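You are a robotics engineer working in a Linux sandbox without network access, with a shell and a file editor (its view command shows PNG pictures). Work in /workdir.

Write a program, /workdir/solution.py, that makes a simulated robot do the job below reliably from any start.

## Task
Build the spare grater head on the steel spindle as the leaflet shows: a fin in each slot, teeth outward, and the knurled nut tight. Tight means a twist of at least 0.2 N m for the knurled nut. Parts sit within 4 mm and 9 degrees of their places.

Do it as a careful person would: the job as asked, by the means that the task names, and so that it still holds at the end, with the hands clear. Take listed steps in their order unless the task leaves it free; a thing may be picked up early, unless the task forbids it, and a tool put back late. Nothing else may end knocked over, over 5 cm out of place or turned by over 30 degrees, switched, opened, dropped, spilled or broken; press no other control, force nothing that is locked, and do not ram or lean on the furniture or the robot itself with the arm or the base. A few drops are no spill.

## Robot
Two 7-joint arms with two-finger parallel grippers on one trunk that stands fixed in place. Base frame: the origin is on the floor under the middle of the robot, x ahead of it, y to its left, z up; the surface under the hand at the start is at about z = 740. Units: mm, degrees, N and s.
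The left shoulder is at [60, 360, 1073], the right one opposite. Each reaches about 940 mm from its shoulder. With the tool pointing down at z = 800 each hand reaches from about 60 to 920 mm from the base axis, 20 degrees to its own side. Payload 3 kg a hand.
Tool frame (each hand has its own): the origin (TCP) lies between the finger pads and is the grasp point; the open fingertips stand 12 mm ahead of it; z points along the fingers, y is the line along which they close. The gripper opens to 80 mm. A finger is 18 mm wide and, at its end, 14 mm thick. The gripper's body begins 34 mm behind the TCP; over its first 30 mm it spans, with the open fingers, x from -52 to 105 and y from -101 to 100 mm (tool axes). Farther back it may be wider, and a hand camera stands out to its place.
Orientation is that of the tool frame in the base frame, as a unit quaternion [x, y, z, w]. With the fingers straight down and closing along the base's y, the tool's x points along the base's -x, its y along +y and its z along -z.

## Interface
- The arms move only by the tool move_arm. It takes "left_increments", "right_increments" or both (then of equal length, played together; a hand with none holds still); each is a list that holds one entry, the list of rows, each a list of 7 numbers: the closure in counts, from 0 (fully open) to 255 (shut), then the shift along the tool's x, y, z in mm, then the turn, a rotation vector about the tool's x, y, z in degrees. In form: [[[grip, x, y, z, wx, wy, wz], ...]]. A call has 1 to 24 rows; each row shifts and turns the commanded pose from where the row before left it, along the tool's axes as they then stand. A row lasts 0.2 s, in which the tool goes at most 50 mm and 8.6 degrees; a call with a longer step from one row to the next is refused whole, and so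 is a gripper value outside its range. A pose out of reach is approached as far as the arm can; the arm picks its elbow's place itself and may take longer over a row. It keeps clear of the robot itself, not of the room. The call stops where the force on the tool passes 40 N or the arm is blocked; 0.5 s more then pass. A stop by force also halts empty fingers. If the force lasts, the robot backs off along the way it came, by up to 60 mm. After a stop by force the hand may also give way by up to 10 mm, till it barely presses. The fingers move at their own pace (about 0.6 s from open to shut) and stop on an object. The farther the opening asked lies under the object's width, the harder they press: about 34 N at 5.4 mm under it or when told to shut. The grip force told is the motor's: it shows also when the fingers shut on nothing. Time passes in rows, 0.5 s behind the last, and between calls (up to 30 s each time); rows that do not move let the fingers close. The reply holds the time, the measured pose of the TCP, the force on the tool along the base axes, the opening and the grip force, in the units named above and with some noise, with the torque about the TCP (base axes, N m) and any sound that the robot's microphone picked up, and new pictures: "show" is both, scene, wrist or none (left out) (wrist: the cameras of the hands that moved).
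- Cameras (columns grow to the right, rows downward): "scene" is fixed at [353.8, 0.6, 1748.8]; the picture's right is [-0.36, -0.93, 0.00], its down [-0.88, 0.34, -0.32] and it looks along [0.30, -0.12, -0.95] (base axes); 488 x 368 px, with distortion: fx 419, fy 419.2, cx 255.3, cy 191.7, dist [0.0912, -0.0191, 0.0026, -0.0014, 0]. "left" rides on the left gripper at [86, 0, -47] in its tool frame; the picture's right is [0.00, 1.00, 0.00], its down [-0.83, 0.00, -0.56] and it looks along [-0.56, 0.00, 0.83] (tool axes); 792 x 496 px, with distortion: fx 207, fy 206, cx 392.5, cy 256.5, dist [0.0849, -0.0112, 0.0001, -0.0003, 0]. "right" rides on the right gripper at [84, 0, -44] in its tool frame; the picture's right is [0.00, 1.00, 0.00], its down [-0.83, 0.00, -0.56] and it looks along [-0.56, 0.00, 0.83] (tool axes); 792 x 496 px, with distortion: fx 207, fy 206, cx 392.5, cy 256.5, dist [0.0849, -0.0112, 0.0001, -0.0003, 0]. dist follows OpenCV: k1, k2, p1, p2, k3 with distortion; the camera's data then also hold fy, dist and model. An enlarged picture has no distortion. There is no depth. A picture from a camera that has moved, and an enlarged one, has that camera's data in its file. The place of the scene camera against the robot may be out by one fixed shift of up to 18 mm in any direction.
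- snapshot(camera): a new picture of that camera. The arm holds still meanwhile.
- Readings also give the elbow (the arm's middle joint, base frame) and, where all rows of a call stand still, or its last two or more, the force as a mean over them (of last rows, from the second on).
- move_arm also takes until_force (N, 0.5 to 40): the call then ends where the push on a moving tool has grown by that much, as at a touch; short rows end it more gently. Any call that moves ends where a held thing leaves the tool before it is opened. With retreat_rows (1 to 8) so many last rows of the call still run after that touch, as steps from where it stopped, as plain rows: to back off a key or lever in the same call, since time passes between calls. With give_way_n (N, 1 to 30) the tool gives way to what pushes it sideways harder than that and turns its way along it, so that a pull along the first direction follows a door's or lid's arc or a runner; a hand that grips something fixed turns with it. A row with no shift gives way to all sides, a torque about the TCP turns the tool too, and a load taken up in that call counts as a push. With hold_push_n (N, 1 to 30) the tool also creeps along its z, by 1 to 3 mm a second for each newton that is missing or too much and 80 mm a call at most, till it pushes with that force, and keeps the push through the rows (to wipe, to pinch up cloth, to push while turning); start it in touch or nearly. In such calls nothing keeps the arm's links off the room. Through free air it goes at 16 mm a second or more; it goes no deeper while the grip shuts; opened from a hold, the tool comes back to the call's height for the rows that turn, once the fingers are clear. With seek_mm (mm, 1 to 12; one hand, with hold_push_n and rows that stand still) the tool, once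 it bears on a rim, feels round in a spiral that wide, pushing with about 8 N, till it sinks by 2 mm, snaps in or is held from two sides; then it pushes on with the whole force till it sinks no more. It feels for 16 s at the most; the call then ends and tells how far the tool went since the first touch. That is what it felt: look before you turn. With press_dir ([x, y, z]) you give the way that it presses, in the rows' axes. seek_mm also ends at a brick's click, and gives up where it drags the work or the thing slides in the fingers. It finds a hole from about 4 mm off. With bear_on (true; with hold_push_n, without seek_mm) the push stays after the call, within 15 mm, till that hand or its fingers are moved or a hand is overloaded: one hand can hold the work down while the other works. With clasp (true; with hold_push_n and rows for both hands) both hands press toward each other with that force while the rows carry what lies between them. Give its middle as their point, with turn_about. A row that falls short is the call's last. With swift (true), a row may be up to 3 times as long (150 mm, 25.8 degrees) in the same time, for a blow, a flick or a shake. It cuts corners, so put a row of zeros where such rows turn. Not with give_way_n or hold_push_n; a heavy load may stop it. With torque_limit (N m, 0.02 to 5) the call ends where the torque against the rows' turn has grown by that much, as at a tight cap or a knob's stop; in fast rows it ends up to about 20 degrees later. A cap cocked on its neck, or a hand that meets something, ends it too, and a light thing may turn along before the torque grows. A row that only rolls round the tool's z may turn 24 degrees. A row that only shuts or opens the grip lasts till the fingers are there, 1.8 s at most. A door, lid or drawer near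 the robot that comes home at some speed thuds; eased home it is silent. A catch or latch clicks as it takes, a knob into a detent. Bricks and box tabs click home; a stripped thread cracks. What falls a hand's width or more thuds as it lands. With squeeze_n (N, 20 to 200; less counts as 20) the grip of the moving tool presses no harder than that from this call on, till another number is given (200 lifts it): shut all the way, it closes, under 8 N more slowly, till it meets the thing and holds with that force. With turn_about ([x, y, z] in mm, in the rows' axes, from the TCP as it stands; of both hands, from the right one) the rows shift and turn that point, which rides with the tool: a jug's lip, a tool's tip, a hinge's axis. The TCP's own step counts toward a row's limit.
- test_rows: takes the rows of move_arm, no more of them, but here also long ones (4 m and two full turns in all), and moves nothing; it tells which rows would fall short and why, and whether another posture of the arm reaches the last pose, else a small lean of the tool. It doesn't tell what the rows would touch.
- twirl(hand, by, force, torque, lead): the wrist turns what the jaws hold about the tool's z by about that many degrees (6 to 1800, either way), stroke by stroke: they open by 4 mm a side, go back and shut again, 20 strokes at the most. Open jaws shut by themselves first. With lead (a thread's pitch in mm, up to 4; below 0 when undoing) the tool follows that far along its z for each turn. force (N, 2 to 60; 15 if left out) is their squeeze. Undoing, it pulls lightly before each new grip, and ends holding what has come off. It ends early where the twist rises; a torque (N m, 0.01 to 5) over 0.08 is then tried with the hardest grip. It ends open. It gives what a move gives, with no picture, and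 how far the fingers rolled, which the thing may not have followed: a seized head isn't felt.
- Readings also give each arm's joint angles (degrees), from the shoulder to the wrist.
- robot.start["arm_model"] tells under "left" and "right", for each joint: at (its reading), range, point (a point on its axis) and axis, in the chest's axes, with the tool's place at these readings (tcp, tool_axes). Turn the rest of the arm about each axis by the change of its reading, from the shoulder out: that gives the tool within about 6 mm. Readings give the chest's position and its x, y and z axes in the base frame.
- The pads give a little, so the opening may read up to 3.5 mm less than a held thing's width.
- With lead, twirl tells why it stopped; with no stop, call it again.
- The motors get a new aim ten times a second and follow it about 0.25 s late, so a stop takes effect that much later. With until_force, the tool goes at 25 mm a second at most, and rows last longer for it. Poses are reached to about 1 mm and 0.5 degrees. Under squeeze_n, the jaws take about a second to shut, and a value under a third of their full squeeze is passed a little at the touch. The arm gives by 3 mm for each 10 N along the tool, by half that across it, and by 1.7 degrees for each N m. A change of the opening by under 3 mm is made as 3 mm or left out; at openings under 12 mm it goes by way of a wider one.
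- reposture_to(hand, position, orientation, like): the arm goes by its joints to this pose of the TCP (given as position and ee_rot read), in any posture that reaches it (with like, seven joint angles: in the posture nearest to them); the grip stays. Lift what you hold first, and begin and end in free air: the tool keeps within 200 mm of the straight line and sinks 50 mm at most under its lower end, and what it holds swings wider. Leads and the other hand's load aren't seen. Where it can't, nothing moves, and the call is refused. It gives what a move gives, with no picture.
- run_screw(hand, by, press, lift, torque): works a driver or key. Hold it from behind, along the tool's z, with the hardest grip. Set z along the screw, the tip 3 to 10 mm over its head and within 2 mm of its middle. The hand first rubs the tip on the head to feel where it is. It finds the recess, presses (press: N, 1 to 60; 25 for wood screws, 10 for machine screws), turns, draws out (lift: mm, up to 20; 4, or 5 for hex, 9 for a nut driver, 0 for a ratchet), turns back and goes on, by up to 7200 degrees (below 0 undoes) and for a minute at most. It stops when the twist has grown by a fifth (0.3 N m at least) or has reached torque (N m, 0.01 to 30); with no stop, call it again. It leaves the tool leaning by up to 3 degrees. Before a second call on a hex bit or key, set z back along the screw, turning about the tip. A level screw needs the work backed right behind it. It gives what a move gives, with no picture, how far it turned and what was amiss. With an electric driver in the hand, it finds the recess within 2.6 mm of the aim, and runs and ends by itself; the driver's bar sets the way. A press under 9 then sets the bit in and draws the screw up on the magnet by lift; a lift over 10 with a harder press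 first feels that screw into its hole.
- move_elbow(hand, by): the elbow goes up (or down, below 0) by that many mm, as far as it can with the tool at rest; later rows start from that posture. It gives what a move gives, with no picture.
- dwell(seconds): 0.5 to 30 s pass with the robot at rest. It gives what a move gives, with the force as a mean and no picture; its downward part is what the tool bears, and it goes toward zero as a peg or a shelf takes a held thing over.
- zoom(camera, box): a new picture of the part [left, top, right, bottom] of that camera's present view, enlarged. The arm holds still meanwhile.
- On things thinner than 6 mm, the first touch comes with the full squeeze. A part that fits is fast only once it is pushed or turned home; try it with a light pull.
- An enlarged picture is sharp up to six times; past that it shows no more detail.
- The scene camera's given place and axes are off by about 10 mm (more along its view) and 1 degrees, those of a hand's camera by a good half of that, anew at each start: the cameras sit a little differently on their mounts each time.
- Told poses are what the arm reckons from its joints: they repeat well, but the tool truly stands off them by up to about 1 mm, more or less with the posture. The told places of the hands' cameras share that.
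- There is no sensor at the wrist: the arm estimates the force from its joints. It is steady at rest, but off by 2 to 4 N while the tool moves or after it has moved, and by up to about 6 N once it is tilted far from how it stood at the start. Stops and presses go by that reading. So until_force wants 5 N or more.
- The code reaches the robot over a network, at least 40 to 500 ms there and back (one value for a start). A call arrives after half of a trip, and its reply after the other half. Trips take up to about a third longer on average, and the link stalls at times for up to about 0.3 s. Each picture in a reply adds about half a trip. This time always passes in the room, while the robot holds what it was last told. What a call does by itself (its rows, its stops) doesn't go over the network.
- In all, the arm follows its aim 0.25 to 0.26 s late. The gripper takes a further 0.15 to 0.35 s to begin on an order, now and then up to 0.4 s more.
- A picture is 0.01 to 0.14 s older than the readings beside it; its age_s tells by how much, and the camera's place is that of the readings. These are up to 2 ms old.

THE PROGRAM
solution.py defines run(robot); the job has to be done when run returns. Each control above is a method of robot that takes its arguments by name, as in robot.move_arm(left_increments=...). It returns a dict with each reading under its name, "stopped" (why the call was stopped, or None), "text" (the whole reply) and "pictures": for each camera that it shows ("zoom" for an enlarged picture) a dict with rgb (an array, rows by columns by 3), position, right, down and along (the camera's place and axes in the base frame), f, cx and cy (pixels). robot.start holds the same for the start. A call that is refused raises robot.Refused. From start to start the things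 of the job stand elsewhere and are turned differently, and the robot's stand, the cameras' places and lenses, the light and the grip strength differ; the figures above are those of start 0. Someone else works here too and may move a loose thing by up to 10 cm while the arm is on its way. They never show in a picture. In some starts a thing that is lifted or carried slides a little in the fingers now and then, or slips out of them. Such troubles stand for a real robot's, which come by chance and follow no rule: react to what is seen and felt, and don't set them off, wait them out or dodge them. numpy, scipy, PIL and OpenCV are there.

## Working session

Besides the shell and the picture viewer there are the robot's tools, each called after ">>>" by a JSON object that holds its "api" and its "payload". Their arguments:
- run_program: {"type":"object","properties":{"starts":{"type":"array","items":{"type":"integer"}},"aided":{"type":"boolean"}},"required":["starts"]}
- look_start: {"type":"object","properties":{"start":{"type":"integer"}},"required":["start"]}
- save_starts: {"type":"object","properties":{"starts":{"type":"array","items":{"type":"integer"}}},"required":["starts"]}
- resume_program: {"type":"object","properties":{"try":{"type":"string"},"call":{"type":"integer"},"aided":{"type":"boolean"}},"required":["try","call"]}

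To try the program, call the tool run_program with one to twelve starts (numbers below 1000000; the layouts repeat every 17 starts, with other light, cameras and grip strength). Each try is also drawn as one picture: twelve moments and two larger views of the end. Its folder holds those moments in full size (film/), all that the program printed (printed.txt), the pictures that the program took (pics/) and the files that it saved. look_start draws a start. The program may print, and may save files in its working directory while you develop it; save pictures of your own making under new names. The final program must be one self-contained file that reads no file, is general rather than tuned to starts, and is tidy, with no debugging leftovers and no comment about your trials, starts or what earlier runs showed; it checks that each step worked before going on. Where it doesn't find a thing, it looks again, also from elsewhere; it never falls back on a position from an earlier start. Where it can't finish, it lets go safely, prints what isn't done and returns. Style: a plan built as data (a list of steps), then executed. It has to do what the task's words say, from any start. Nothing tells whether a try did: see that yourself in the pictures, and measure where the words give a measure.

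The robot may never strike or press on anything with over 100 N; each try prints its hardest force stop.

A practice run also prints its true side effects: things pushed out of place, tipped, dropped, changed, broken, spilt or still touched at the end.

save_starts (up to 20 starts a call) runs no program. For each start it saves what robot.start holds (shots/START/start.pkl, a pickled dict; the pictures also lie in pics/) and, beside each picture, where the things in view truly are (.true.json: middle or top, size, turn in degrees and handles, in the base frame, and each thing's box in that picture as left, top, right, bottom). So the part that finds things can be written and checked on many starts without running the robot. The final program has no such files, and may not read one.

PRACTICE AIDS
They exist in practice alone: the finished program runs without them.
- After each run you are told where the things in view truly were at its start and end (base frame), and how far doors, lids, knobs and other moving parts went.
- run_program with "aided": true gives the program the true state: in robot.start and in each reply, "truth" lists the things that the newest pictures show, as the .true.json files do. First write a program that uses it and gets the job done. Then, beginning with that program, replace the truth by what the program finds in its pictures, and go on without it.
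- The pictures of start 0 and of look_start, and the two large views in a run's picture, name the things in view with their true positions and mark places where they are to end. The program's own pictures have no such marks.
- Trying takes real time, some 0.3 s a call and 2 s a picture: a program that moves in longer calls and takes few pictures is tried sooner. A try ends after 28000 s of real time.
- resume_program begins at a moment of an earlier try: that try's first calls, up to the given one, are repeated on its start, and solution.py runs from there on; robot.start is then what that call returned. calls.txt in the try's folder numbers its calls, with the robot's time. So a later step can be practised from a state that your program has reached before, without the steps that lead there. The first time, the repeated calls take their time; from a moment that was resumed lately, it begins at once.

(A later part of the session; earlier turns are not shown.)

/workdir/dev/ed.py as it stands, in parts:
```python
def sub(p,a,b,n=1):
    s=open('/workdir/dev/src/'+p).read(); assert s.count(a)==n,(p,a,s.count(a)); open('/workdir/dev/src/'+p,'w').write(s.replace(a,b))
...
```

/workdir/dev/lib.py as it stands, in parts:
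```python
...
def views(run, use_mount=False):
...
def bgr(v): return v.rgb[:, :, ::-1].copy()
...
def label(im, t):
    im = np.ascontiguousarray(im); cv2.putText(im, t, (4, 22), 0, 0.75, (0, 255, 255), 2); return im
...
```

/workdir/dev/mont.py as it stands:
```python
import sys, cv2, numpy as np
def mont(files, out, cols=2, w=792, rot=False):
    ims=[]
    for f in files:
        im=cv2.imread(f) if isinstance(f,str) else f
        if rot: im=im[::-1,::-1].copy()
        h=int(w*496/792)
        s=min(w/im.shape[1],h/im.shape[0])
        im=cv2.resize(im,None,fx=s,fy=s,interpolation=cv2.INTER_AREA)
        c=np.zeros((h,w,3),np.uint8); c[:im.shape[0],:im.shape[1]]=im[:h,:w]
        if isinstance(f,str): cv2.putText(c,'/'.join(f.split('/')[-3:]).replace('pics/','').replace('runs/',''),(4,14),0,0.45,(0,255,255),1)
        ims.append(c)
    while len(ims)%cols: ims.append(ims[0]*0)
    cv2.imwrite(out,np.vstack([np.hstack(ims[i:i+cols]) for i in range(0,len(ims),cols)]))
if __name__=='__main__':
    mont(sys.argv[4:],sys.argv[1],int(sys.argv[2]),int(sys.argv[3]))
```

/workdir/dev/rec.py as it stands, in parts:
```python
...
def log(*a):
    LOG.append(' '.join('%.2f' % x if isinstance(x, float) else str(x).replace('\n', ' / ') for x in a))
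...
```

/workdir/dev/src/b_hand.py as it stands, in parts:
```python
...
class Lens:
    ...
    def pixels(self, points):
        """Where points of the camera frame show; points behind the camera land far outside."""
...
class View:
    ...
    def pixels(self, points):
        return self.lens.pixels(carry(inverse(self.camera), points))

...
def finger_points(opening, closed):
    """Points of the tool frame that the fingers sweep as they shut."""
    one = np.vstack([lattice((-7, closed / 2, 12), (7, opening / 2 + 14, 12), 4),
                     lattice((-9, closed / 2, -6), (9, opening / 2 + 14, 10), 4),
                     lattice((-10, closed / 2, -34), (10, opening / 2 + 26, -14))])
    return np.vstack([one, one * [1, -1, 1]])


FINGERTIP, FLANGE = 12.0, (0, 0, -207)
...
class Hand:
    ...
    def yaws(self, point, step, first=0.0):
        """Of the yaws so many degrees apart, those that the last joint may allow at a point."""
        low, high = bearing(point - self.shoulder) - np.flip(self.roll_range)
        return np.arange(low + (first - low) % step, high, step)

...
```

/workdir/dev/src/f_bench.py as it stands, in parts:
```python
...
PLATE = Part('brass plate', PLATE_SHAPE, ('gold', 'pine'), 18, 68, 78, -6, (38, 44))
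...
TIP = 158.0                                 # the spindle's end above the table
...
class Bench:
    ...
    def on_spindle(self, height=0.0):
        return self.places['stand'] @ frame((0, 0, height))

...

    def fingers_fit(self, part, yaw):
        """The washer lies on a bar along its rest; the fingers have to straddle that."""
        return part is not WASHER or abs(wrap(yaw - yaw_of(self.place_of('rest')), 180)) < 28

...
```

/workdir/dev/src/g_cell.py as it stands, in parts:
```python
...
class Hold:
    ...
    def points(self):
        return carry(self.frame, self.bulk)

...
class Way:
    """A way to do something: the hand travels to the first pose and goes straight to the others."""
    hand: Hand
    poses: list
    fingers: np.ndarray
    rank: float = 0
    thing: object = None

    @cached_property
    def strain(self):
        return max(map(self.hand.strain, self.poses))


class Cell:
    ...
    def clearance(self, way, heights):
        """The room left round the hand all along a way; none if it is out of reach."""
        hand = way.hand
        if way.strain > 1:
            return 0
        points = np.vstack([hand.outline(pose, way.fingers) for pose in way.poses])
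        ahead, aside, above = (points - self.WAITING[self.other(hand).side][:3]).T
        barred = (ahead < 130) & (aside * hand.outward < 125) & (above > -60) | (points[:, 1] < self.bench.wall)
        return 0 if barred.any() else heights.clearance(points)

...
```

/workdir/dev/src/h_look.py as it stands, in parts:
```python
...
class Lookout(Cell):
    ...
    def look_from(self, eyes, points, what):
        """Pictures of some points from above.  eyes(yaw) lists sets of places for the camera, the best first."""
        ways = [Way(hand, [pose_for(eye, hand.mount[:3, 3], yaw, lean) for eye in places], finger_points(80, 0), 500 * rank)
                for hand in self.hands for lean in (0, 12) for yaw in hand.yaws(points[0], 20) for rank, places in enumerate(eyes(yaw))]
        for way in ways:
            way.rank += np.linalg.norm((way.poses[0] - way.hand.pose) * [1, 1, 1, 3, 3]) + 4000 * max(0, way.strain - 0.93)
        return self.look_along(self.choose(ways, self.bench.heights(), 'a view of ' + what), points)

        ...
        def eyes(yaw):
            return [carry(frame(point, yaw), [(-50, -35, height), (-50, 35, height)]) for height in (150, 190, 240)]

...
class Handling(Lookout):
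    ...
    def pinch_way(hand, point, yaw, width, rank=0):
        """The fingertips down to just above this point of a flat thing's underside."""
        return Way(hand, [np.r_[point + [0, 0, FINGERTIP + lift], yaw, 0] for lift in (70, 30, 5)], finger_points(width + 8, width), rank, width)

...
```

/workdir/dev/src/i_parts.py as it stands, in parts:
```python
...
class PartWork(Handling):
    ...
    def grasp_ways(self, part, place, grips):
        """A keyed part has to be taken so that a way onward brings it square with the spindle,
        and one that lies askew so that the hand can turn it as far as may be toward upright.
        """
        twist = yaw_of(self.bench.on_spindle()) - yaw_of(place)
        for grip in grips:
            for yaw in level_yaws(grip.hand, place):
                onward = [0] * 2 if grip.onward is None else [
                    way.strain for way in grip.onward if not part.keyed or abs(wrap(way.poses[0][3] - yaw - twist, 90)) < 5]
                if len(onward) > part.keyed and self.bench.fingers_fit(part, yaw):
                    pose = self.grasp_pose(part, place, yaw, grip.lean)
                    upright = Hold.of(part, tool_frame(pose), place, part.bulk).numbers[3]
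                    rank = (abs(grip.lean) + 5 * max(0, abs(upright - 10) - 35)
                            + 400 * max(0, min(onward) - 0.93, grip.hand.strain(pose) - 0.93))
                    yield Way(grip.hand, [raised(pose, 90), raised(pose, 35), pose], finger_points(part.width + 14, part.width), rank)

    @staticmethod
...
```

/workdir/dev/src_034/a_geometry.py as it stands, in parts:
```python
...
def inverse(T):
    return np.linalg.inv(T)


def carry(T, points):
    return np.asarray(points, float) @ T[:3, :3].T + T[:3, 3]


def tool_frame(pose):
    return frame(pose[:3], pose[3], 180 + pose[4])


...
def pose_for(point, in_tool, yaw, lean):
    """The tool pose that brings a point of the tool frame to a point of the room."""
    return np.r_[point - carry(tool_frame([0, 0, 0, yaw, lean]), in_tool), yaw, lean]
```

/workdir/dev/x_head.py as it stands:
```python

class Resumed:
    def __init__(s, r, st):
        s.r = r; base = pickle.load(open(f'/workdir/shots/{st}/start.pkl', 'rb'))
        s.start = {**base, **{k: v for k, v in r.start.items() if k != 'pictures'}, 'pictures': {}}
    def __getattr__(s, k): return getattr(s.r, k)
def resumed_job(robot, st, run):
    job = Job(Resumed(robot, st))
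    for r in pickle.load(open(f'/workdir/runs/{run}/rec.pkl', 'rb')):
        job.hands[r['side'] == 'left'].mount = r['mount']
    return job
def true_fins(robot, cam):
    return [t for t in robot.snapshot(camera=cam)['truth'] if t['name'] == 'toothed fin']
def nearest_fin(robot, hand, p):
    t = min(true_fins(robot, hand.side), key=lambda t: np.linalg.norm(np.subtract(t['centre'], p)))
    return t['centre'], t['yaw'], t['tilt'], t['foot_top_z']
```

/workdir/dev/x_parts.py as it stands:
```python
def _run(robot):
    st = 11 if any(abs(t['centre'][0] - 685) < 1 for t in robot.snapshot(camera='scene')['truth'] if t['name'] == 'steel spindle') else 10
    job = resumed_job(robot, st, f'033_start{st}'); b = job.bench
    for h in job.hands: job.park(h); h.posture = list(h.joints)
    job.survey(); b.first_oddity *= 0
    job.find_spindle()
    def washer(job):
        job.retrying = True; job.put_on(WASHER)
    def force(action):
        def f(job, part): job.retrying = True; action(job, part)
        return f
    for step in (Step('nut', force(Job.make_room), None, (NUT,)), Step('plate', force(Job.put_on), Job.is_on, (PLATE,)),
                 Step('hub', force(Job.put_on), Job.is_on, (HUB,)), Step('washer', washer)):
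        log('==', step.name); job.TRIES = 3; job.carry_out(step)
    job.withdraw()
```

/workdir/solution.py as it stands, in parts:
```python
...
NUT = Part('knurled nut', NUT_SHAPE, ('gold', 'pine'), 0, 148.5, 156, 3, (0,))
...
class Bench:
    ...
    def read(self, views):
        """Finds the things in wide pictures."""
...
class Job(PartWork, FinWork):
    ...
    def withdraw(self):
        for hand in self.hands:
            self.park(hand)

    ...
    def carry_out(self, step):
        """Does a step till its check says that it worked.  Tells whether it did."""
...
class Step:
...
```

View /workdir/tmp/m.png

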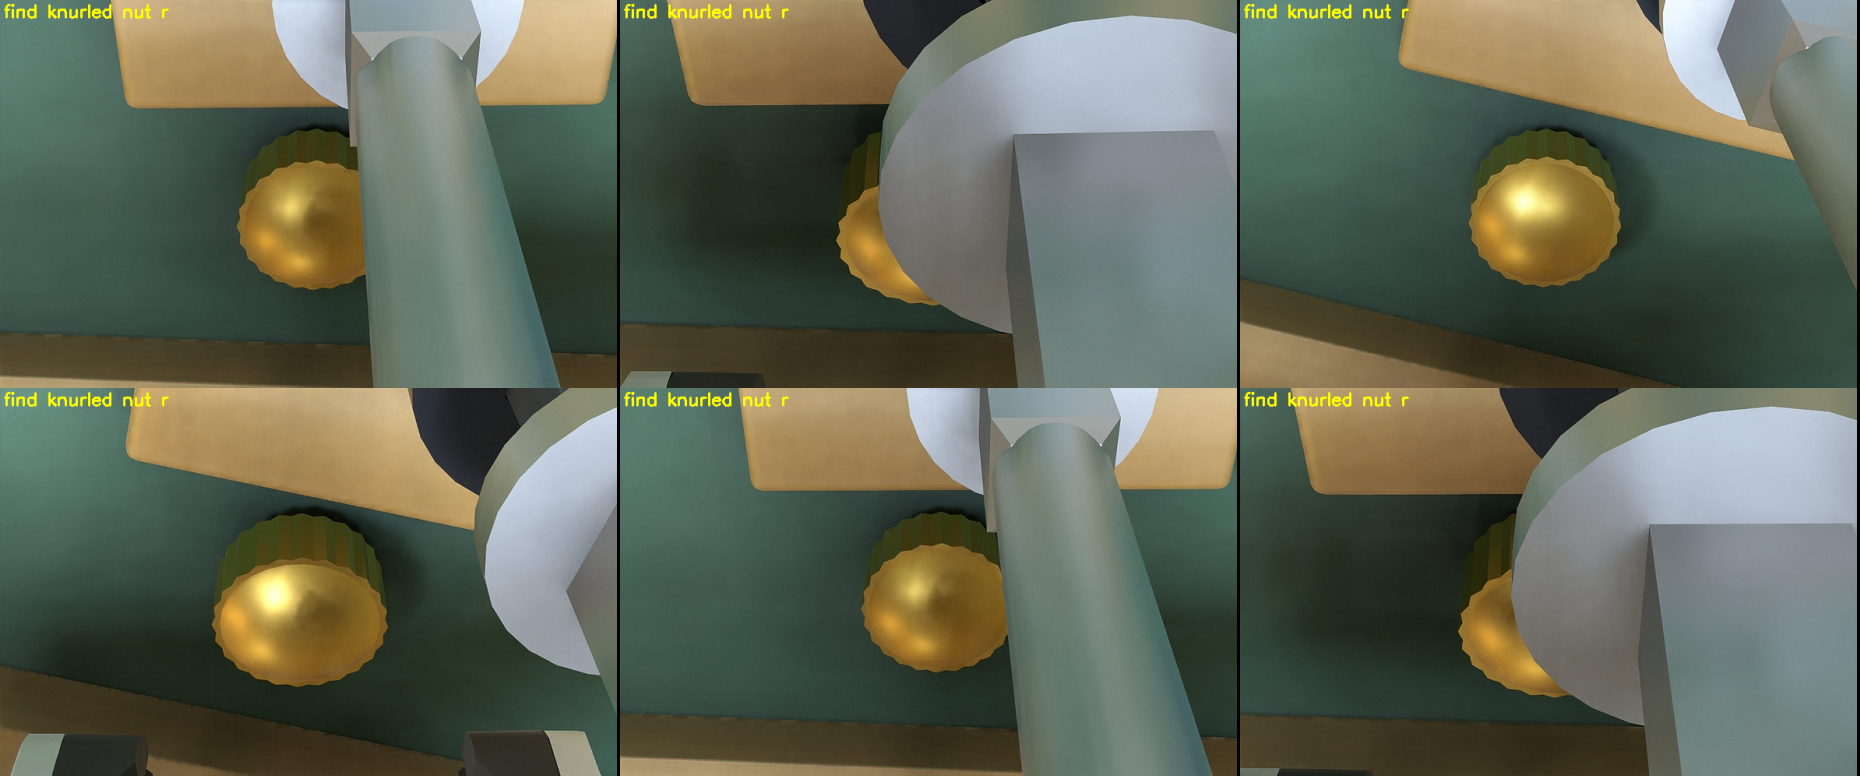

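```bash
cd /workdir/dev; export OMP_NUM_THREADS=1; python3 - <<'E'
from ed import *
sub('f_bench.py',"""    def fingers_fit(self, part, yaw):""","""    def hides(self, point, eye):
        \"\"\"Whether the spindle, with what is on it, stands between an eye and a point beside it.\"\"\"
        x, y, z = carry(inverse(self.on_spindle()), np.linspace(point, eye, 30)).T
        aside, radius = np.hypot(x, y), np.where(z > PLATE.seat, 42 if self.mounted else 22, 22)
        return aside[0] > 22 and ((aside < radius) & (z < TIP)).any()

    def fingers_fit(self, part, yaw):""")
sub('g_cell.py',"""    thing: object = None

    @cached_property
    def strain""","""    thing: object = None
    sight: np.ndarray = None        # a point that the camera has to see from the first two poses

    @cached_property
    def strain""")
sub('g_cell.py',"""        \"\"\"The room left round the hand all along a way; none if it is out of reach.\"\"\"
        hand = way.hand
        if way.strain > 1:
            return 0
""","""        \"\"\"The room left round the hand all along a way; none if it is out of reach or its sight is barred.\"\"\"
        hand = way.hand
        if way.strain > 1 or way.sight is not None and any(
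                self.bench.hides(way.sight, carry(tool_frame(pose), hand.mount[:3, 3])) for pose in way.poses[:2]):
            return 0
""")
sub('h_look.py',"""finger_points(80, 0), 500 * rank)
                for hand in self.hands for lean in (0, 12) for yaw in hand.yaws(points[0], 20) for rank, places in enumerate(eyes(yaw))]""",
"""finger_points(80, 0), 500 * rank, sight=middle)
                for hand in self.hands for lean in (0, 12) for yaw in hand.yaws(middle, 20) for rank, places in enumerate(eyes(yaw))]""")
sub('h_look.py',"""the best first.\"\"\"
        ways = [Way(hand, [pose_for(eye""","""the best first.\"\"\"
        middle = points.mean(0)
        ways = [Way(hand, [pose_for(eye""")
sub('h_look.py',"""        return Way(hand, [np.r_[point + [0, 0, FINGERTIP + lift], yaw, 0] for lift in (70, 30, 5)], finger_points(width + 8, width), rank, width)""",
"""        poses = [np.r_[point + [0, 0, FINGERTIP + lift], yaw, 0] for lift in (70, 30, 5)]
        return Way(hand, poses, finger_points(width + 8, width), rank, width, point)""")
sub('i_parts.py',"""finger_points(part.width + 14, part.width), rank)""","""finger_points(part.width + 14, part.width),
                              rank, sight=part.middle(place))""")
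E
cd ..; cat dev/dry.py | head -60
```

```text
"""Smoke test: kinematic fake robot, vision stubbed, survey from a recorded run. usage: dry.py run [slip-at-lift ...]"""
from lib import *
import time
from scipy.spatial.transform import Rotation as Ro
run = sys.argv[1]; st = int(run.split('start')[-1]); SLIPS = [int(a) for a in sys.argv[2:] if a.isdigit()]
V, H, _ = views(run, True); SV = [v for v in V if v.tag == 'survey'][:4]
S.log = lambda *a: print(*[('%.2f' % x if isinstance(x, float) else x) for x in a]) if ('-v' in sys.argv or str(a[0]).startswith(('==', 'TROUBLE', 'SLIP'))) else None
S.keep = lambda *a, **k: None
class Fake:
    Refused = NotImplementedError
    def __init__(s):
        s.start = pickle.load(open(f'/workdir/shots/{st % 17}/start.pkl', 'rb')); s.r = {k: v for k, v in s.start.items() if k != 'pictures'}
        s.job = None; s.width = 0; s.lifts = 0; s.fuse = None; s.calls = 0; s.rows = 0
    def hand(s, side): return s.job.hands[side == 'left']
    def put(s, side, T):
        h = s.hand(side); s.r[side + '_position'] = list(T[:3, 3]); s.r[side + '_ee_rot'] = list(Ro.from_matrix(T[:3, :3]).as_quat())
        yaw = yaw_of(T); last = getattr(h, '_yaw', h.pose[3]); h._yaw = yaw = last + wrap(yaw - last)
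        pose = np.r_[T[:3, 3], yaw, np.degrees(np.arctan2(-T[:3, 2] @ heading(yaw), -T[2, 2]))]
        j = list(s.r[side + '_joint angles']); j[6] = -h.outward * h.wrist(pose)[1]; s.r[side + '_joint angles'] = j
    def reply(s, stopped=None, text=''):
        s.calls += 1; return {**s.r, 'stopped': stopped, 'text': 'chest axes' + ' ' * 50 + text}
    def move_arm(s, until_force=None, hold_push_n=None, **k):
        side = next(key for key in k if key.endswith('increments')).split('_')[0]; rows = k[side + '_increments'][0]; h = s.hand(side)
        assert 1 <= len(rows) <= 24
        T = frame_of(Ro.from_quat(s.r[side + '_ee_rot']).as_matrix(), s.r[side + '_position']); stopped = None
        for r in rows:
            assert 0 <= r[0] <= 255 and np.linalg.norm(r[1:4]) <= 50 and np.linalg.norm(r[4:]) <= 8.6, r
            T = T @ nudge(np.array(r[1:])); s.put(side, T); s.rows += 1
            if until_force and s.floor is not None and T[2, 3] < s.floor + 12: stopped = 'touch'; break
        op = 80 * (1 - rows[-1][0] / 255); held = op < s.width
        s.r[side + '_opening'] = s.width if held else op; s.r[side + '_gripper_force'] = 30 * held
        if h.hold and s.fuse is not None:
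            s.fuse -= 1
            if s.fuse < 0: s.fuse = None; s.width = 0; stopped = 'left the tool'; s.dropped(h.hold.thing)
        return s.reply(stopped)
    floor = None
    def dropped(s, thing): pass
    def test_rows(s, **k):
        assert len(next(iter(k.values()))[0]) <= 24
        return {'text': 'every row is in reach'}
    def move_elbow(s, **k): return s.reply()
    def twirl(s, **k): return s.reply(text='rose to the torque')
    def snapshot(s, camera, box=None):
        h = s.hand(camera); C = h.tool @ h.told_mount
        p = dict(rgb=np.full((496, 792, 3), 90, np.uint8), position=C[:3, 3], right=C[:3, 0], down=C[:3, 1], along=C[:3, 2], f=207, cx=392, cy=256)
        if box: assert 0 <= box[0] < box[2] <= 792 and 0 <= box[1] < box[3] <= 496, box
        return {**s.reply(), 'pictures': {camera: p, 'zoom': p}}
    zoom = snapshot
R = Fake()
def fake_fit(scene, start, spread, hunt=0, reaches=None):
    assert len(start) == len(spread); start = np.array(start, float)
    for e in scene(start): Sight(*e)
    return start, 0.9
S.fit = fake_fit
S.best_of = lambda views, shape, guesses, hunt=60: (list(guesses)[0], 0.9)
_read = S.Bench.read; S.Bench.read = lambda b, views: _read(b, SV)
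S.part_colour = lambda view, pts: R.colour
_rec = S.PartWork.recognise
def rec(views, part, *a, **k): R.colour = part.colours[0]; return _rec(views, part, *a, **k)
S.PartWork.recognise = staticmethod(rec)
```

```bash
cd /workdir; export OMP_NUM_THREADS=1; python3 dev/dry.py runs/034_start27 | tail -4; python3 - <<'E'
s=open('dev/x_parts.py').read()
i=s.index("    for step in (Step('nut'"); 
s=s[:i]+"""    for step in (Step('nut', force(Job.make_room), None, (NUT,)), Step('nut2', force(Job.make_room), None, (NUT,))):
        log('==', step.name); job.TRIES = 3; job.carry_out(step)
    job.withdraw()
"""
open('dev/x_nut.py','w').write(s)
E
cat dev/src/*.py dev/rec.py dev/x_head.py dev/x_nut.py > solution.py; python3 -m py_compile solution.py
```

```text
== screw the knurled nut tight
== take the hands away
The grater head is built.
calls 464 rows 1346 lifts 13 25 s
```

>>> {"api": "resume_program", "payload": {"try": "033_start10", "call": 275, "aided": true}}

```text
start 10: the program ran to its end; ended at 637 s after 118 calls; force stops 0; side effects: gh nut is still touched; gh back was dropped, not set down; gh nut was dropped, not set down; picture: runs/038_start10/film.png
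truly, at the start (base frame, mm): brass back plate middle [647.0, 137.0, 760.0], turned -1.0 degrees; slotted hub middle [623.0, -174.0, 747.0], turned 94.0 degrees; toothed fin middle [508.0, 51.0, 772.0], turned 177.0 degrees; toothed fin middle [505.0, 13.0, 772.0], turned 177.0 degrees; toothed fin middle [503.0, -25.0, 772.0], turned 177.0 degrees; toothed fin middle [501.0, -63.0, 772.0], turned 177.0 degrees; toothed fin middle [498.0, -101.0, 772.0], turned 177.0 degrees; toothed fin middle [496.0, -139.0, 772.0], turned 177.0 degrees; toothed fin middle [494.0, -177.0, 772.0], turned 177.0 degrees; toothed fin middle [492.0, -214.0, 772.0], turned 177.0 degrees; nose cap middle [394.0, 47.0, 749.0], turned -104.0 degrees; fibre washer middle [572.0, 138.0, 759.0], turned -1.0 degrees; knurled nut middle [579.0, 54.0, 750.0], turned 94.0 degrees; washer rest middle [612.0, 137.0, 749.0], turned -91.0 degrees; drain disc middle [675.0, 240.0, 755.0], turned 0.0 degrees; perforated sleeve middle [545.0, 285.0, 769.0], turned 0.0 degrees
truly, at the end (base frame, mm): brass back plate middle [571.0, 193.0, 747.0], turned 39.0 degrees; slotted hub middle [629.0, -173.0, 747.0], turned 96.0 degrees; toothed fin middle [508.0, 51.0, 772.0], turned 177.0 degrees; toothed fin middle [505.0, 13.0, 772.0], turned 177.0 degrees; toothed fin middle [503.0, -25.0, 772.0], turned 177.0 degrees; toothed fin middle [501.0, -63.0, 772.0], turned 177.0 degrees; toothed fin middle [498.0, -101.0, 772.0], turned 177.0 degrees; toothed fin middle [496.0, -139.0, 772.0], turned 177.0 degrees; toothed fin middle [494.0, -177.0, 772.0], turned 177.0 degrees; toothed fin middle [492.0, -215.0, 772.0], turned 177.0 degrees; nose cap middle [490.0, 103.0, 749.0], turned -115.0 degrees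; fibre washer middle [571.0, 154.0, 749.0], turned -7.0 degrees; knurled nut middle [589.0, -335.0, 1090.0], turned 108.0 degrees; perforated sleeve middle [545.0, 285.0, 769.0], turned 0.0 degrees; steel cup middle [505.0, 395.0, 757.0], turned 0.0 degrees; head leaflet middle [880.0, -237.0, 873.0], turned -89.0 degrees
Could not nut: the right arm was held up (stopped in row 8 (right hand): the arm was blocked (forearm on something outside); the commanded pose is now the measured one).
Could not nut: the right arm was held up (stopped in row 5 (right hand): the arm was blocked (forearm on something outside); the commanded pose is now the measured one).
Could not nut: the right arm was held up (stopped in row 3 (right hand): the arm was blocked (forearm on something outside); the commanded pose is now the measured one).
Could not nut2: the right arm was held up (stopped in row 2 (right hand): the arm was blocked (forearm on something outside); the commanded pose is now the measured one).
Could not nut2: the right arm was held up (stopped in row 3 (right hand): the arm was blocked (forearm on something outside); the commanded pose is now the measured one).
Could not nut2: the right arm was held up (stopped in row 2 (right hand): the arm was blocked (forearm on something outside); the commanded pose is now the measured one).
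```

>>> {"api": "resume_program", "payload": {"try": "033_start11", "call": 297, "aided": true}}

```text
start 11: the program ran to its end; ended at 1220 s after 462 calls; force stops 0; side effects: gh back was dropped, not set down; gh hub was dropped, not set down; gh nut was dropped, not set down; picture: runs/039_start11/film.png
truly, at the start (base frame, mm): brass back plate middle [624.0, 126.0, 760.0], turned 24.0 degrees; slotted hub middle [767.0, 67.0, 747.0], turned -98.0 degrees; toothed fin middle [547.0, -40.0, 772.0], turned -170.0 degrees; toothed fin middle [554.0, -77.0, 772.0], turned -170.0 degrees; toothed fin middle [561.0, -115.0, 772.0], turned -170.0 degrees; toothed fin middle [568.0, -152.0, 772.0], turned -170.0 degrees; toothed fin middle [574.0, -189.0, 772.0], turned -170.0 degrees; toothed fin middle [581.0, -227.0, 772.0], turned -170.0 degrees; toothed fin middle [588.0, -264.0, 772.0], turned -170.0 degrees; toothed fin middle [595.0, -302.0, 772.0], turned -170.0 degrees; nose cap middle [697.0, -162.0, 749.0], turned -12.0 degrees; fibre washer middle [556.0, 96.0, 759.0], turned 24.0 degrees; knurled nut middle [601.0, -369.0, 750.0], turned 163.0 degrees; perforated sleeve middle [595.0, 285.0, 769.0], turned 0.0 degrees; washer rest middle [592.0, 112.0, 749.0], turned -66.0 degrees; steel spindle middle [685.0, -45.0, 825.0], turned -90.0 degrees
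truly, at the end (base frame, mm): brass back plate middle [575.0, 160.0, 748.0], turned 36.0 degrees; slotted hub middle [591.0, -19.0, 755.0], turned -19.0 degrees; toothed fin middle [545.0, -41.0, 772.0], turned -169.0 degrees; toothed fin middle [552.0, -78.0, 772.0], turned -169.0 degrees; toothed fin middle [557.0, -116.0, 772.0], turned -169.0 degrees; toothed fin middle [564.0, -153.0, 772.0], turned -169.0 degrees; toothed fin middle [571.0, -190.0, 772.0], turned -169.0 degrees; toothed fin middle [578.0, -228.0, 772.0], turned -169.0 degrees; toothed fin middle [588.0, -265.0, 772.0], turned -169.0 degrees; toothed fin middle [595.0, -302.0, 772.0], turned -169.0 degrees; nose cap middle [641.0, -127.0, 749.0], turned -38.0 degrees; fibre washer middle [635.0, -118.0, 759.0], turned 54.0 degrees; knurled nut middle [428.0, -318.0, 754.0], turned -120.0 degrees; steel cup middle [555.0, 395.0, 757.0], turned 0.0 degrees; perforated sleeve middle [595.0, 285.0, 769.0], turned 0.0 degrees; fin holder middle [576.0, -170.0, 747.0], turned -79.0 degrees
Could not nut: what the left hand held has slipped out.
Could not nut: the knurled nut is not to be seen.
Could not nut: the knurled nut is not where it was.
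Could not nut2: the knurled nut is not to be seen.
Could not nut2: the knurled nut is not to be seen.
Could not nut2: the knurled nut is not to be seen.
```

```bash
cd /workdir; for r in runs/038* runs/039*; do echo $r; awk '/== nut/{f=1} f' $r/log.txt | grep -v '^at\|settle\|elbow\|peaks\|^survey\|news\|^recover\|^seat\|a view' | sed 's/array//g; s/  */ /g' | cut -c1-230 | head -40; done
```

```text
runs/038_start10
== nut
locate knurled nut [572. -36. 740.] [(([574.05, -36.67, 749.93]), 0, 0.68), (([574.06, -36.58, 754.13]), 180, 0.58), (([572.51, -38.38, 750.67]), 20, 0.57), (([574.15, -35.25, 755.29]), 146, 0.41)]
chose the knurled nut right [572.34 -36.67 759.1 0. -20. ] clear 2 of 2 strain 0.98
found knurled nut [571.36 -35.8 741.9 ] -0.00 0.72
shut 25.90 38.70 [ 4.47 -0.01 17. -20.15 0.34] [569.6 -36. 759.4] 602.00
chose a free place right [ 630.82 -331.44 771.89 120. -20.15] clear 16 of 131 strain 0.74
!! call 92 stopped in row 8 (right hand): the arm was blocked (forearm on something outside); the commanded pose is now the measured one {} 001, 1.0]] / hardest press of base, trunk or arm so far: 34 N / stops so far: 1 / stopped 
TROUBLE nut: the right arm was held up (stopped in row 8 (right hand): the arm was blocked (forearm on something outside); the commanded pose is now the measured one).
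chose a free place right [ 630.82 -331.44 771.89 120. -20.15] clear 16 of 131 strain 0.74
!! call 99 stopped in row 5 (right hand): the arm was blocked (forearm on something outside); the commanded pose is now the measured one {} 001, 1.0]] / hardest press of base, trunk or arm so far: 34 N / stops so far: 2 / stopped 
TROUBLE nut: the right arm was held up (stopped in row 5 (right hand): the arm was blocked (forearm on something outside); the commanded pose is now the measured one).
chose a free place right [ 630.82 -331.44 771.89 120. -20.15] clear 16 of 131 strain 0.74
!! call 104 stopped in row 3 (right hand): the arm was blocked (forearm on something outside); the commanded pose is now the measured one {} 01, 0.0001, 1.0]] / hardest press of base, trunk or arm so far: 34 N / stops so far: 3 / 
TROUBLE nut: the right arm was held up (stopped in row 3 (right hand): the arm was blocked (forearm on something outside); the commanded pose is now the measured one).
== nut2
chose a free place right [ 630.82 -331.44 771.89 120. -20.15] clear 16 of 131 strain 0.74
!! call 106 stopped in row 2 (right hand): the arm was blocked (forearm on something outside); the commanded pose is now the measured one {} 002, 1.0]] / hardest press of base, trunk or arm so far: 34 N / stops so far: 4 / stopped
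TROUBLE nut2: the right arm was held up (stopped in row 2 (right hand): the arm was blocked (forearm on something outside); the commanded pose is now the measured one).
chose a free place right [ 630.82 -331.44 771.89 120. -20.15] clear 16 of 131 strain 0.74
!! call 111 stopped in row 3 (right hand): the arm was blocked (forearm on something outside); the commanded pose is now the measured one {} 001, 1.0]] / hardest press of base, trunk or arm so far: 82 N / stops so far: 5 / stopped
TROUBLE nut2: the right arm was held up (stopped in row 3 (right hand): the arm was blocked (forearm on something outside); the commanded pose is now the measured one).
chose a free place right [ 630.82 -331.44 771.89 120. -20.15] clear 16 of 131 strain 0.74
!! call 116 stopped in row 2 (right hand): the arm was blocked (forearm on something outside); the commanded pose is now the measured one {} 1, -0.0002, 1.0]] / hardest press of base, trunk or arm so far: 82 N / stops so far: 6 / 
TROUBLE nut2: the right arm was held up (stopped in row 2 (right hand): the arm was blocked (forearm on something outside); the commanded pose is now the measured one).
cpu 28.93
runs/039_start11
== nut
locate knurled nut [ 656. -278. 740.] [(([ 656.7 , -278.58, 749.03]), 0, 0.59), (([ 656.84, -278.63, 752.65]), 180, 0.85), (([ 658.3 , -278.46, 749.57]), 16, 0.47), (([ 657. , -278.63, 752.6 ]), 178, 0.79)]
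chose the knurled nut right [ 658.57 -277.41 761.98 215. -25. ] clear 6 of 189 strain 1.00
found knurled nut [ 658. -277.71 760.11] -0.12 0.80
shut 25.20 43.50 [ -1.17 -0.01 2.63 155.07 -144.96] [ 659.9 -276.6 762.1] 590.90
chose a free place right [ 428.66 -329.99 772.05 0. 52. ] clear 16 of 197 strain 0.68
locate knurled nut [ 420. -330. 753.82] [(([ 422.2 , -329.38, 748.98]), 0, 0.42), (([ 423.59, -327.85, 752.2 ]), 180, 0.43), (([ 420.26, -328.38, 753.9 ]), 90, 0.58), (([ 423.71, -328.39, 754.11]), 85, 0.69)]
chose the knurled nut left [ 419.61 -328.39 757.73 -180. 55. ] clear 6 of 57 strain 0.92
found knurled nut [ 430.31 -327.54 754.5 ] 0.18 0.91
chose the knurled nut left [ 418.72 -327.56 758.13 -180. 55. ] clear 6 of 57 strain 0.92
found knurled nut [ 430.02 -327.34 754.73] 0.15 0.90
shut 25.80 42.90 [ 3.37 -0.02 12.44 -34.86 -175.38] [ 417.9 -327.2 759.2] 654.50
chose a free place left [ 420.02 -326.61 768.25 -90. -24. ] clear 16 of 130 strain 0.89
!! call 137 stopped in row 5 (left hand): the held thing left the tool; the commanded pose is now the measured one {} 01, 0.0001, 1.0]] / stopped in row 5 (left hand): the held thing left the tool; the commanded pose is now the me
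SLIP knurled nut [ 370.8 -202.7 775.9] 659.70
TROUBLE nut: what the left hand held has slipped out.
locate knurled nut [ 366. -230. 738.98] [(([ 369.11, -227.93, 748.42]), 0, 0.59), (([ 369.17, -227.88, 752.14]), 180, 0.8), (([ 369.15, -227.85, 748.34]), 0, 0.58), (([ 369.19, -227.82, 752.11]), 179, 0.8)]
chose the knurled nut right [ 371.52 -231.23 760.75 -55. 55. ] clear 16 of 590 strain 0.76
found knurled nut [ 369.59 -228.19 759.94] -0.00 0.85
shut 25.80 43.30 [ 0.81 0.01 4.06 -124.92 -54.96] [ 372.1 -230.9 761.5] 751.40
chose a free place right [ 427.17 -334.13 773.12 150. -24. ] clear 16 of 72 strain 0.76
locate knurled nut [ 420. -330. 753.65] [(([ 426.89, -319.77, 744.09]), 0, 0.4), (([ 427.03, -319.46, 748.4 ]), 180, 0.42), (([ 427.21, -317.44, 743.92]), 23, 0.52), (([ 427.1 , -320.69, 745.42]), 150, 0.48)]
chose draw a part out left [ 447.74 -284.78 755.98 -225. 0. ] clear 16 of 202 strain 0.96
drag [20. 34.64 -0. ] [ 428. -320.6 778. ] [ 427.74 -319.42 751.06]
 dragged [ 447.8 -285.9 753.3] None
locate knurled nut [ 447.21 -282.8 743.92] [(([ 442.4 , -313.26, 720.15]), 0, 0.18), (([ 442.27, -313.69, 724.34]), 180, 0.21), (([ 441.06, -310.01, 725.77]), 74, 0.21), (([ 444.98, -309.82, 728.23]), 107, 0.2)]
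TROUBLE nut: the knurled nut is not to be seen.
locate knurled nut [ 426. -322. 738.98] [(([ 430.1 , -316.77, 745.27]), 0, 0.41), (([ 430.62, -315.56, 746.51]), 180, 0.5), (([ 430.7 , -314.33, 744.37]), 28, 0.38), (([ 430.54, -316.17, 747.77]), 152, 0.54)]
chose the knurled nut right [ 430.21 -312.35 754.3 95. 50. ] clear 6 of 127 strain 0.80
found knurled nut [ 423.66 -321.79 749.83] -57.55 0.27
TROUBLE nut: the knurled nut is not where it was.
== nut2
locate knurled nut [ 430.98 -319.58 754.43] [(([ 428.95, -316.14, 743.9 ]), 0, 0.35), (([ 427.47, -316.61, 752.76]), 180, 0.43), (([ 427.7 , -315.2 , 745.67]), 30, 0.32), (([ 430.14, -317.09, 750.49]), 147, 0.43)]
locate knurled nut [ 640. -142. 738.98] [(([ 640.93, -125.67, 748.85]), 0, 0.0), (([ 639.54, -126.12, 761.19]), 180, 0.0), (([ 643.63, -123.03, 753.41]), 29, 0.0), (([ 639.49, -125.67, 761.77]), 154, 0.0)]
locate knurled nut [686. -98. 738.98] [(([708.81, -72.97, 748.93]), 0, 0.28), (([706.09, -70.68, 756.62]), 180, 0.14), (([710.9 , -70.88, 750.08]), 32, 0.33), (([707.61, -71.51, 753.85]), 146, 0.24)]
locate knurled nut [684. 8. 738.98] [(([683.39, 5.94, 740.55]), 0, 0.0), (([683.63, 7.36, 749.42]), 180, 0.0), (([685.53, 6.32, 740.33]), 20, 0.0), (([683.06, 9.17, 741.48]), 157, 0.36)]
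locate knurled nut [590. 160. 0.] [(([616.92, 158.52, 757.53]), 0, 0.19), (([616.86, 156.57, 760.29]), 180, 0.13), (([616.82, 154.77, 756.5 ]), 23, 0.23), (([617.31, 155.09, 758.42]), 159, 0.18)]
locate knurled nut [560. 150. 0.] [(([549.75, 162.8 , 778.78]), 0, 0.06), (([547.88, 163.71, 787.62]), 180, 0.0), (([543.81, 160.7 , 782.31]), 97, 0.27), (([548.56, 163.87, 786.18]), 83, 0.0)]
TROUBLE nut2: the knurled nut is not to be seen.
locate knurled nut [ 426. -322. 738.98] [(([ 430.26, -316.79, 744.5 ]), 0, 0.45), (([ 430.7 , -318.66, 754. ]), 180, 0.43), (([ 431.7 , -315.66, 744.72]), 23, 0.43), (([ 430.12, -315.98, 748.89]), 147, 0.46)]
```

```bash
cd /workdir; awk '/== nut/{f=1} f' runs/038*/log.txt | grep '^at\|^recover\|elbow\|!!' | sed 's/  */ /g' | cut -c1-200 | head -20; grep -n "^survey" runs/038*/log.txt | cut -c1-100; sed -n '88,96p' runs/038*/calls.txt | cut -c1-250; tail -30 runs/038*/calls.txt | head -3 | cut -c1-200; ls runs/038*/film
```

```text
elbow 65.12 38.34
elbow 61.49 31.34
at left [ 525.36 -44.46 864.17 -120. 0. ] [27.0, 28.5, 14.4, 112.4, -10.4, 40.3, -72.2] 561.20
at right [572.34 -36.67 849.1 0. -20. ] [27.8, 25.6, 2.6, 124.0, -41.2, 17.0, 68.6] 592.10
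!! call 92 stopped in row 8 (right hand): the arm was blocked (forearm on something outside); the commanded pose is now the measured one {} 001, 1.0]] / hardest press of base, trunk or arm so far: 34 
recover right [ 610.4 -166.1 810.7 57.25 -20.2 ] 25.90 True
recover left [ 469.7 369.8 1099.8 0. -0.34] 80.00 False
elbow -145.49 -78.21
!! call 99 stopped in row 5 (right hand): the arm was blocked (forearm on something outside); the commanded pose is now the measured one {} 001, 1.0]] / hardest press of base, trunk or arm so far: 34 
recover right [ 619.3 -231.4 800.6 86.22 -20.2 ] 25.90 True
recover left [ 469.7 369.8 1099.8 0. -0.34] 80.00 False
!! call 104 stopped in row 3 (right hand): the arm was blocked (forearm on something outside); the commanded pose is now the measured one {} 01, 0.0001, 1.0]] / hardest press of base, trunk or arm so 
!! call 106 stopped in row 2 (right hand): the arm was blocked (forearm on something outside); the commanded pose is now the measured one {} 002, 1.0]] / hardest press of base, trunk or arm so far: 34
recover right [ 622.8 -254. 792.9 97.18 -20.13] 25.90 True
recover left [ 469.7 369.8 1099.8 0. -0.34] 80.00 False
!! call 111 stopped in row 3 (right hand): the arm was blocked (forearm on something outside); the commanded pose is now the measured one {} 001, 1.0]] / hardest press of base, trunk or arm so far: 82
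recover right [ 626.4 -268.1 790.9 106.75 -19.92] 25.90 True
recover left [ 469.7 369.8 1099.8 0. -0.34] 80.00 False
!! call 116 stopped in row 2 (right hand): the arm was blocked (forearm on something outside); the commanded pose is now the measured one {} 1, -0.0002, 1.0]] / hardest press of base, trunk or arm so 
14:survey {'holder': [504.0, -82.0, 740.0, 176.0], 'stand': [634.0, -46.0, 740.0, -0.0], 'rest': [61
88 141.4 s move_arm
89 142.5 s move_arm
90 144.3 s move_arm
91 146.3 s move_arm
92 147.5 s move_arm
93 147.9 s snapshot
94 148.3 s snapshot
95 150.1 s test_rows
96 152.3 s move_arm
364 603.4 s move_arm
365 604.1 s test_rows
366 605.2 s move_arm
00_448s.png
01_449s.png
02_449s.png
03_476s.png
04_501s.png
05_529s.png
06_529s.png
07_557s.png
08_587s.png
09_618s.png
10_618s.png
11_637s.png
```

View /workdir/runs/038_start10/film.png

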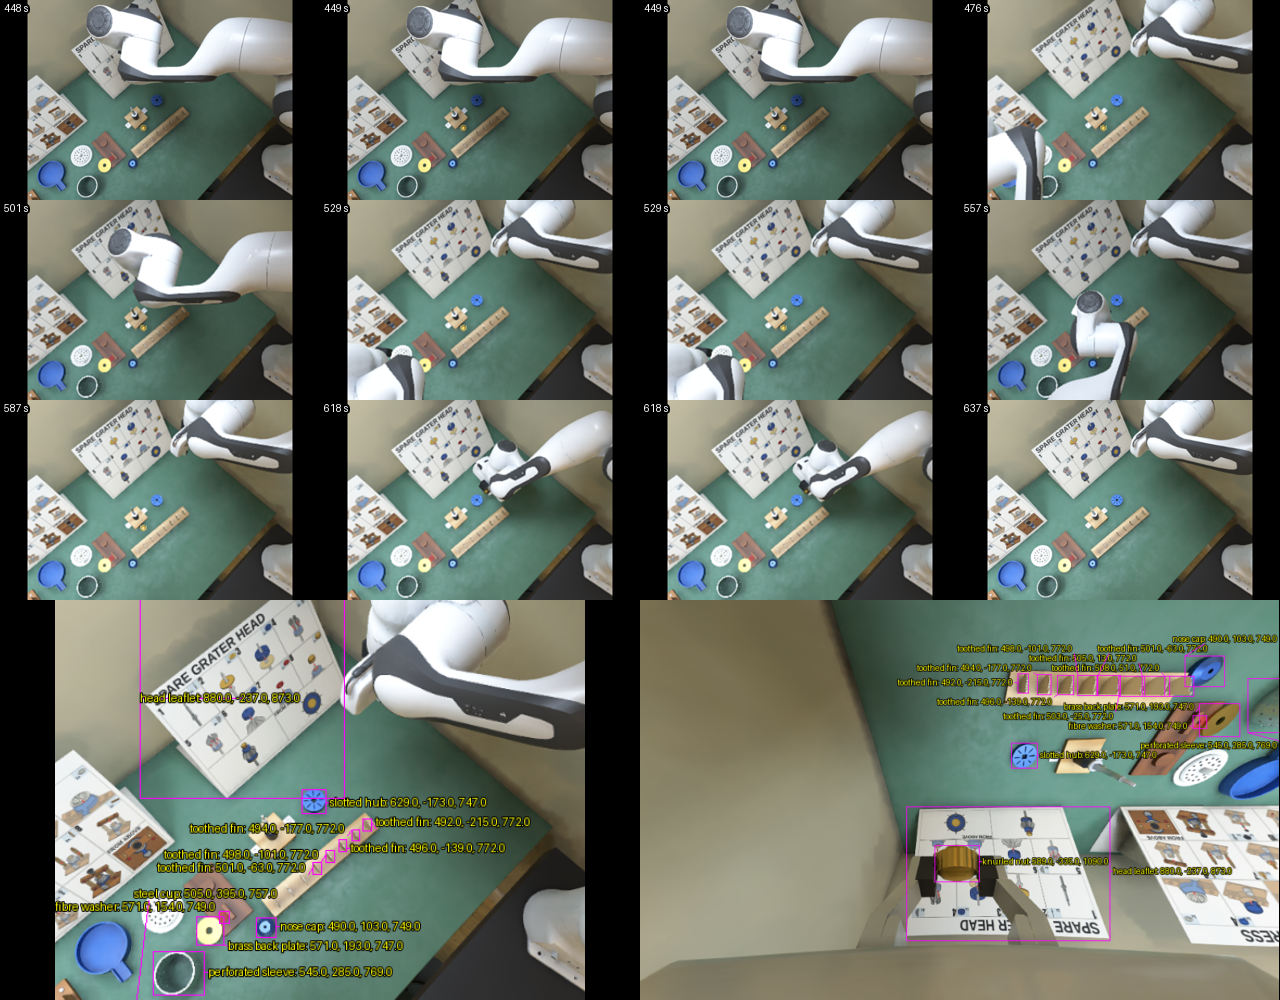

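```bash
cd /workdir; cat > /tmp/e.py <<'E'
import glob,re
for f in sorted(glob.glob('/workdir/runs/03*/log.txt')+glob.glob('/workdir/runs/02[5-9]*/log.txt')):
    L=open(f).read().split('\n'); out=[]
    for i,l in enumerate(L):
        if l.startswith('elbow'):
            side=next((x.split()[1][0] for x in L[i:] if x.startswith('at ')),'?')
            a,b=map(float,l.split()[1:3])
            if abs(a)>85 or abs(b)>45: out.append(f'{side}{a:.0f}>{b:.0f}')
    print(f.split('/')[3],sum(l.startswith('elbow') for l in L),' '.join(out[:22]))
E
python3 /tmp/e.py; grep -h "blocked" runs/0[23]*/log.txt | cut -c1-120 | sort | uniq -c | sort -rn | head; python3 -c "
import pickle
s=pickle.load(open('/workdir/shots/10/start.pkl','rb')); m=s['arm_model']['right']
for k,v in m.items(): print(k,v)"
```

```text
025_start20 7 l86>64
025_start33 5 r-89>-68 r-100>-32 l69>50 r54>54
026_start16 2 r65>45
027_start7 0 
028_start17 0 
028_start19 11 r-63>-45 r67>46 r-52>-52 r-75>-49 ?92>93
028_start21 0 
028_start22 3 l52>53
028_start23 1 l51>51
028_start25 6 r-50>-50
029_start16 4 l77>58 r-80>-55 r-94>-67 r-51>-51
030_start7 6 l93>53 l60>60 l60>60 l59>59 l52>52 l54>54
031_start7 9 l90>51 l57>57 l59>59 l57>57 l52>52 l50>50 l77>51 l94>36
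032_start10 0 
032_start11 0 
033_start10 2 
033_start11 0 
034_start26 11 r59>59 r77>47 r55>54 r69>69 r61>61 r55>55
034_start27 4 
034_start28 13 r76>50 r68>68 r76>76 l-70>-47 l-51>-51 l52>52 r76>45
034_start34 6 
036_start11 16 r-77>-46 r-62>-62 l-57>-57 r-78>-56 r-82>-58 l68>48 l50>50 l-52>-52 l-54>-54
037_start10 6 l50>51
038_start10 3 ?-145>-78
039_start11 11 r-78>-46 r-62>-62 r-53>-53 r-58>-57 l53>53 l78>57 r57>57 r52>53 r62>62
      2 TROUBLE put on the brass plate: the right arm was held up (stopped in row 1 (right hand): the arm was blocked; the comma
      2 TROUBLE nut2: the right arm was held up (stopped in row 2 (right hand): the arm was blocked (forearm on something outsid
      1 TROUBLE put on the brass plate: the right arm was held up (stopped in row 3 (right hand): the arm was blocked; the comma
      1 TROUBLE put on the brass plate: the right arm was held up (stopped in row 1 (right hand): the arm was blocked (forearm o
      1 TROUBLE nut: the right arm was held up (stopped in row 8 (right hand): the arm was blocked (forearm on something outside
      1 TROUBLE nut: the right arm was held up (stopped in row 5 (right hand): the arm was blocked (forearm on something outside
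      1 TROUBLE nut: the right arm was held up (stopped in row 3 (right hand): the arm was blocked (forearm on something outside
      1 TROUBLE nut2: the right arm was held up (stopped in row 3 (right hand): the arm was blocked (forearm on something outsid
      1 !! call 99 stopped in row 5 (right hand): the arm was blocked (forearm on something outside); the commanded pose is now 
      1 !! call 92 stopped in row 8 (right hand): the arm was blocked (forearm on something outside); the commanded pose is now 
at [5.58, -15.72, 7.54, 137.55, 2.41, 58.04, 11.52]
range [[-164.0, 164.0], [-99.0, 99.0], [-164.0, 164.0], [6.0, 174.0], [-164.0, 164.0], [-33.0, 179.0], [-209.0, 119.0]]
point [[60.0, -360.0, 0.0], [60.0, -360.0, 0.0], [-25.2, -368.3, 304.2], [52.1, -349.9, 326.3], [413.4, -272.4, 193.2], [413.4, -272.4, 193.2], [499.6, -254.8, 86.2]]
axis [[0.0, 0.0, 1.0], [-0.0972, 0.9953, 0.0], [-0.2696, -0.0263, 0.9626], [-0.222, 0.9744, -0.0355], [0.8314, 0.1701, -0.529], [-0.2004, 0.9797, 0.0002], [0.0003, 0.0002, -1.0]]
slides [False, False, False, False, False, False, False]
tcp [499.7, -254.8, -13.8]
tool_axes [[-1.0, -0.0007, -0.0003], [-0.0007, 1.0, 0.0002], [0.0003, 0.0002, -1.0]]
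```

```bash
cd /workdir; export OMP_NUM_THREADS=1; cat > dev/t33.py <<'E'
from lib import *
V,H,T=views('runs/039_start11',True)
ims=[]
for v in [v for v in V if v.tag=='look at']:
    tr=[t for t in v.rec['truth'] or [] if t['name']=='knurled nut']
    if not tr or np.linalg.norm(np.subtract(tr[0]['centre'],v.rec['guess'])[:2])>30 or not 5<tr[0]['tilt']<175: continue
    v.hand.mount=v.rec['mount']
    c=v.pixels(np.array([tr[0]['centre']]))[0].astype(int); im=bgr(v)[max(0,c[1]-70):c[1]+70,max(0,c[0]-90):c[0]+90]
    ims.append(label(cv2.resize(im,(540,420),interpolation=cv2.INTER_CUBIC),f"{tr[0]['centre']} {tr[0]['tilt']}"))
mont(ims[:8],'tmp/m.png',4,440)
E
python3 dev/t33.py
```

```text
(no output)
```

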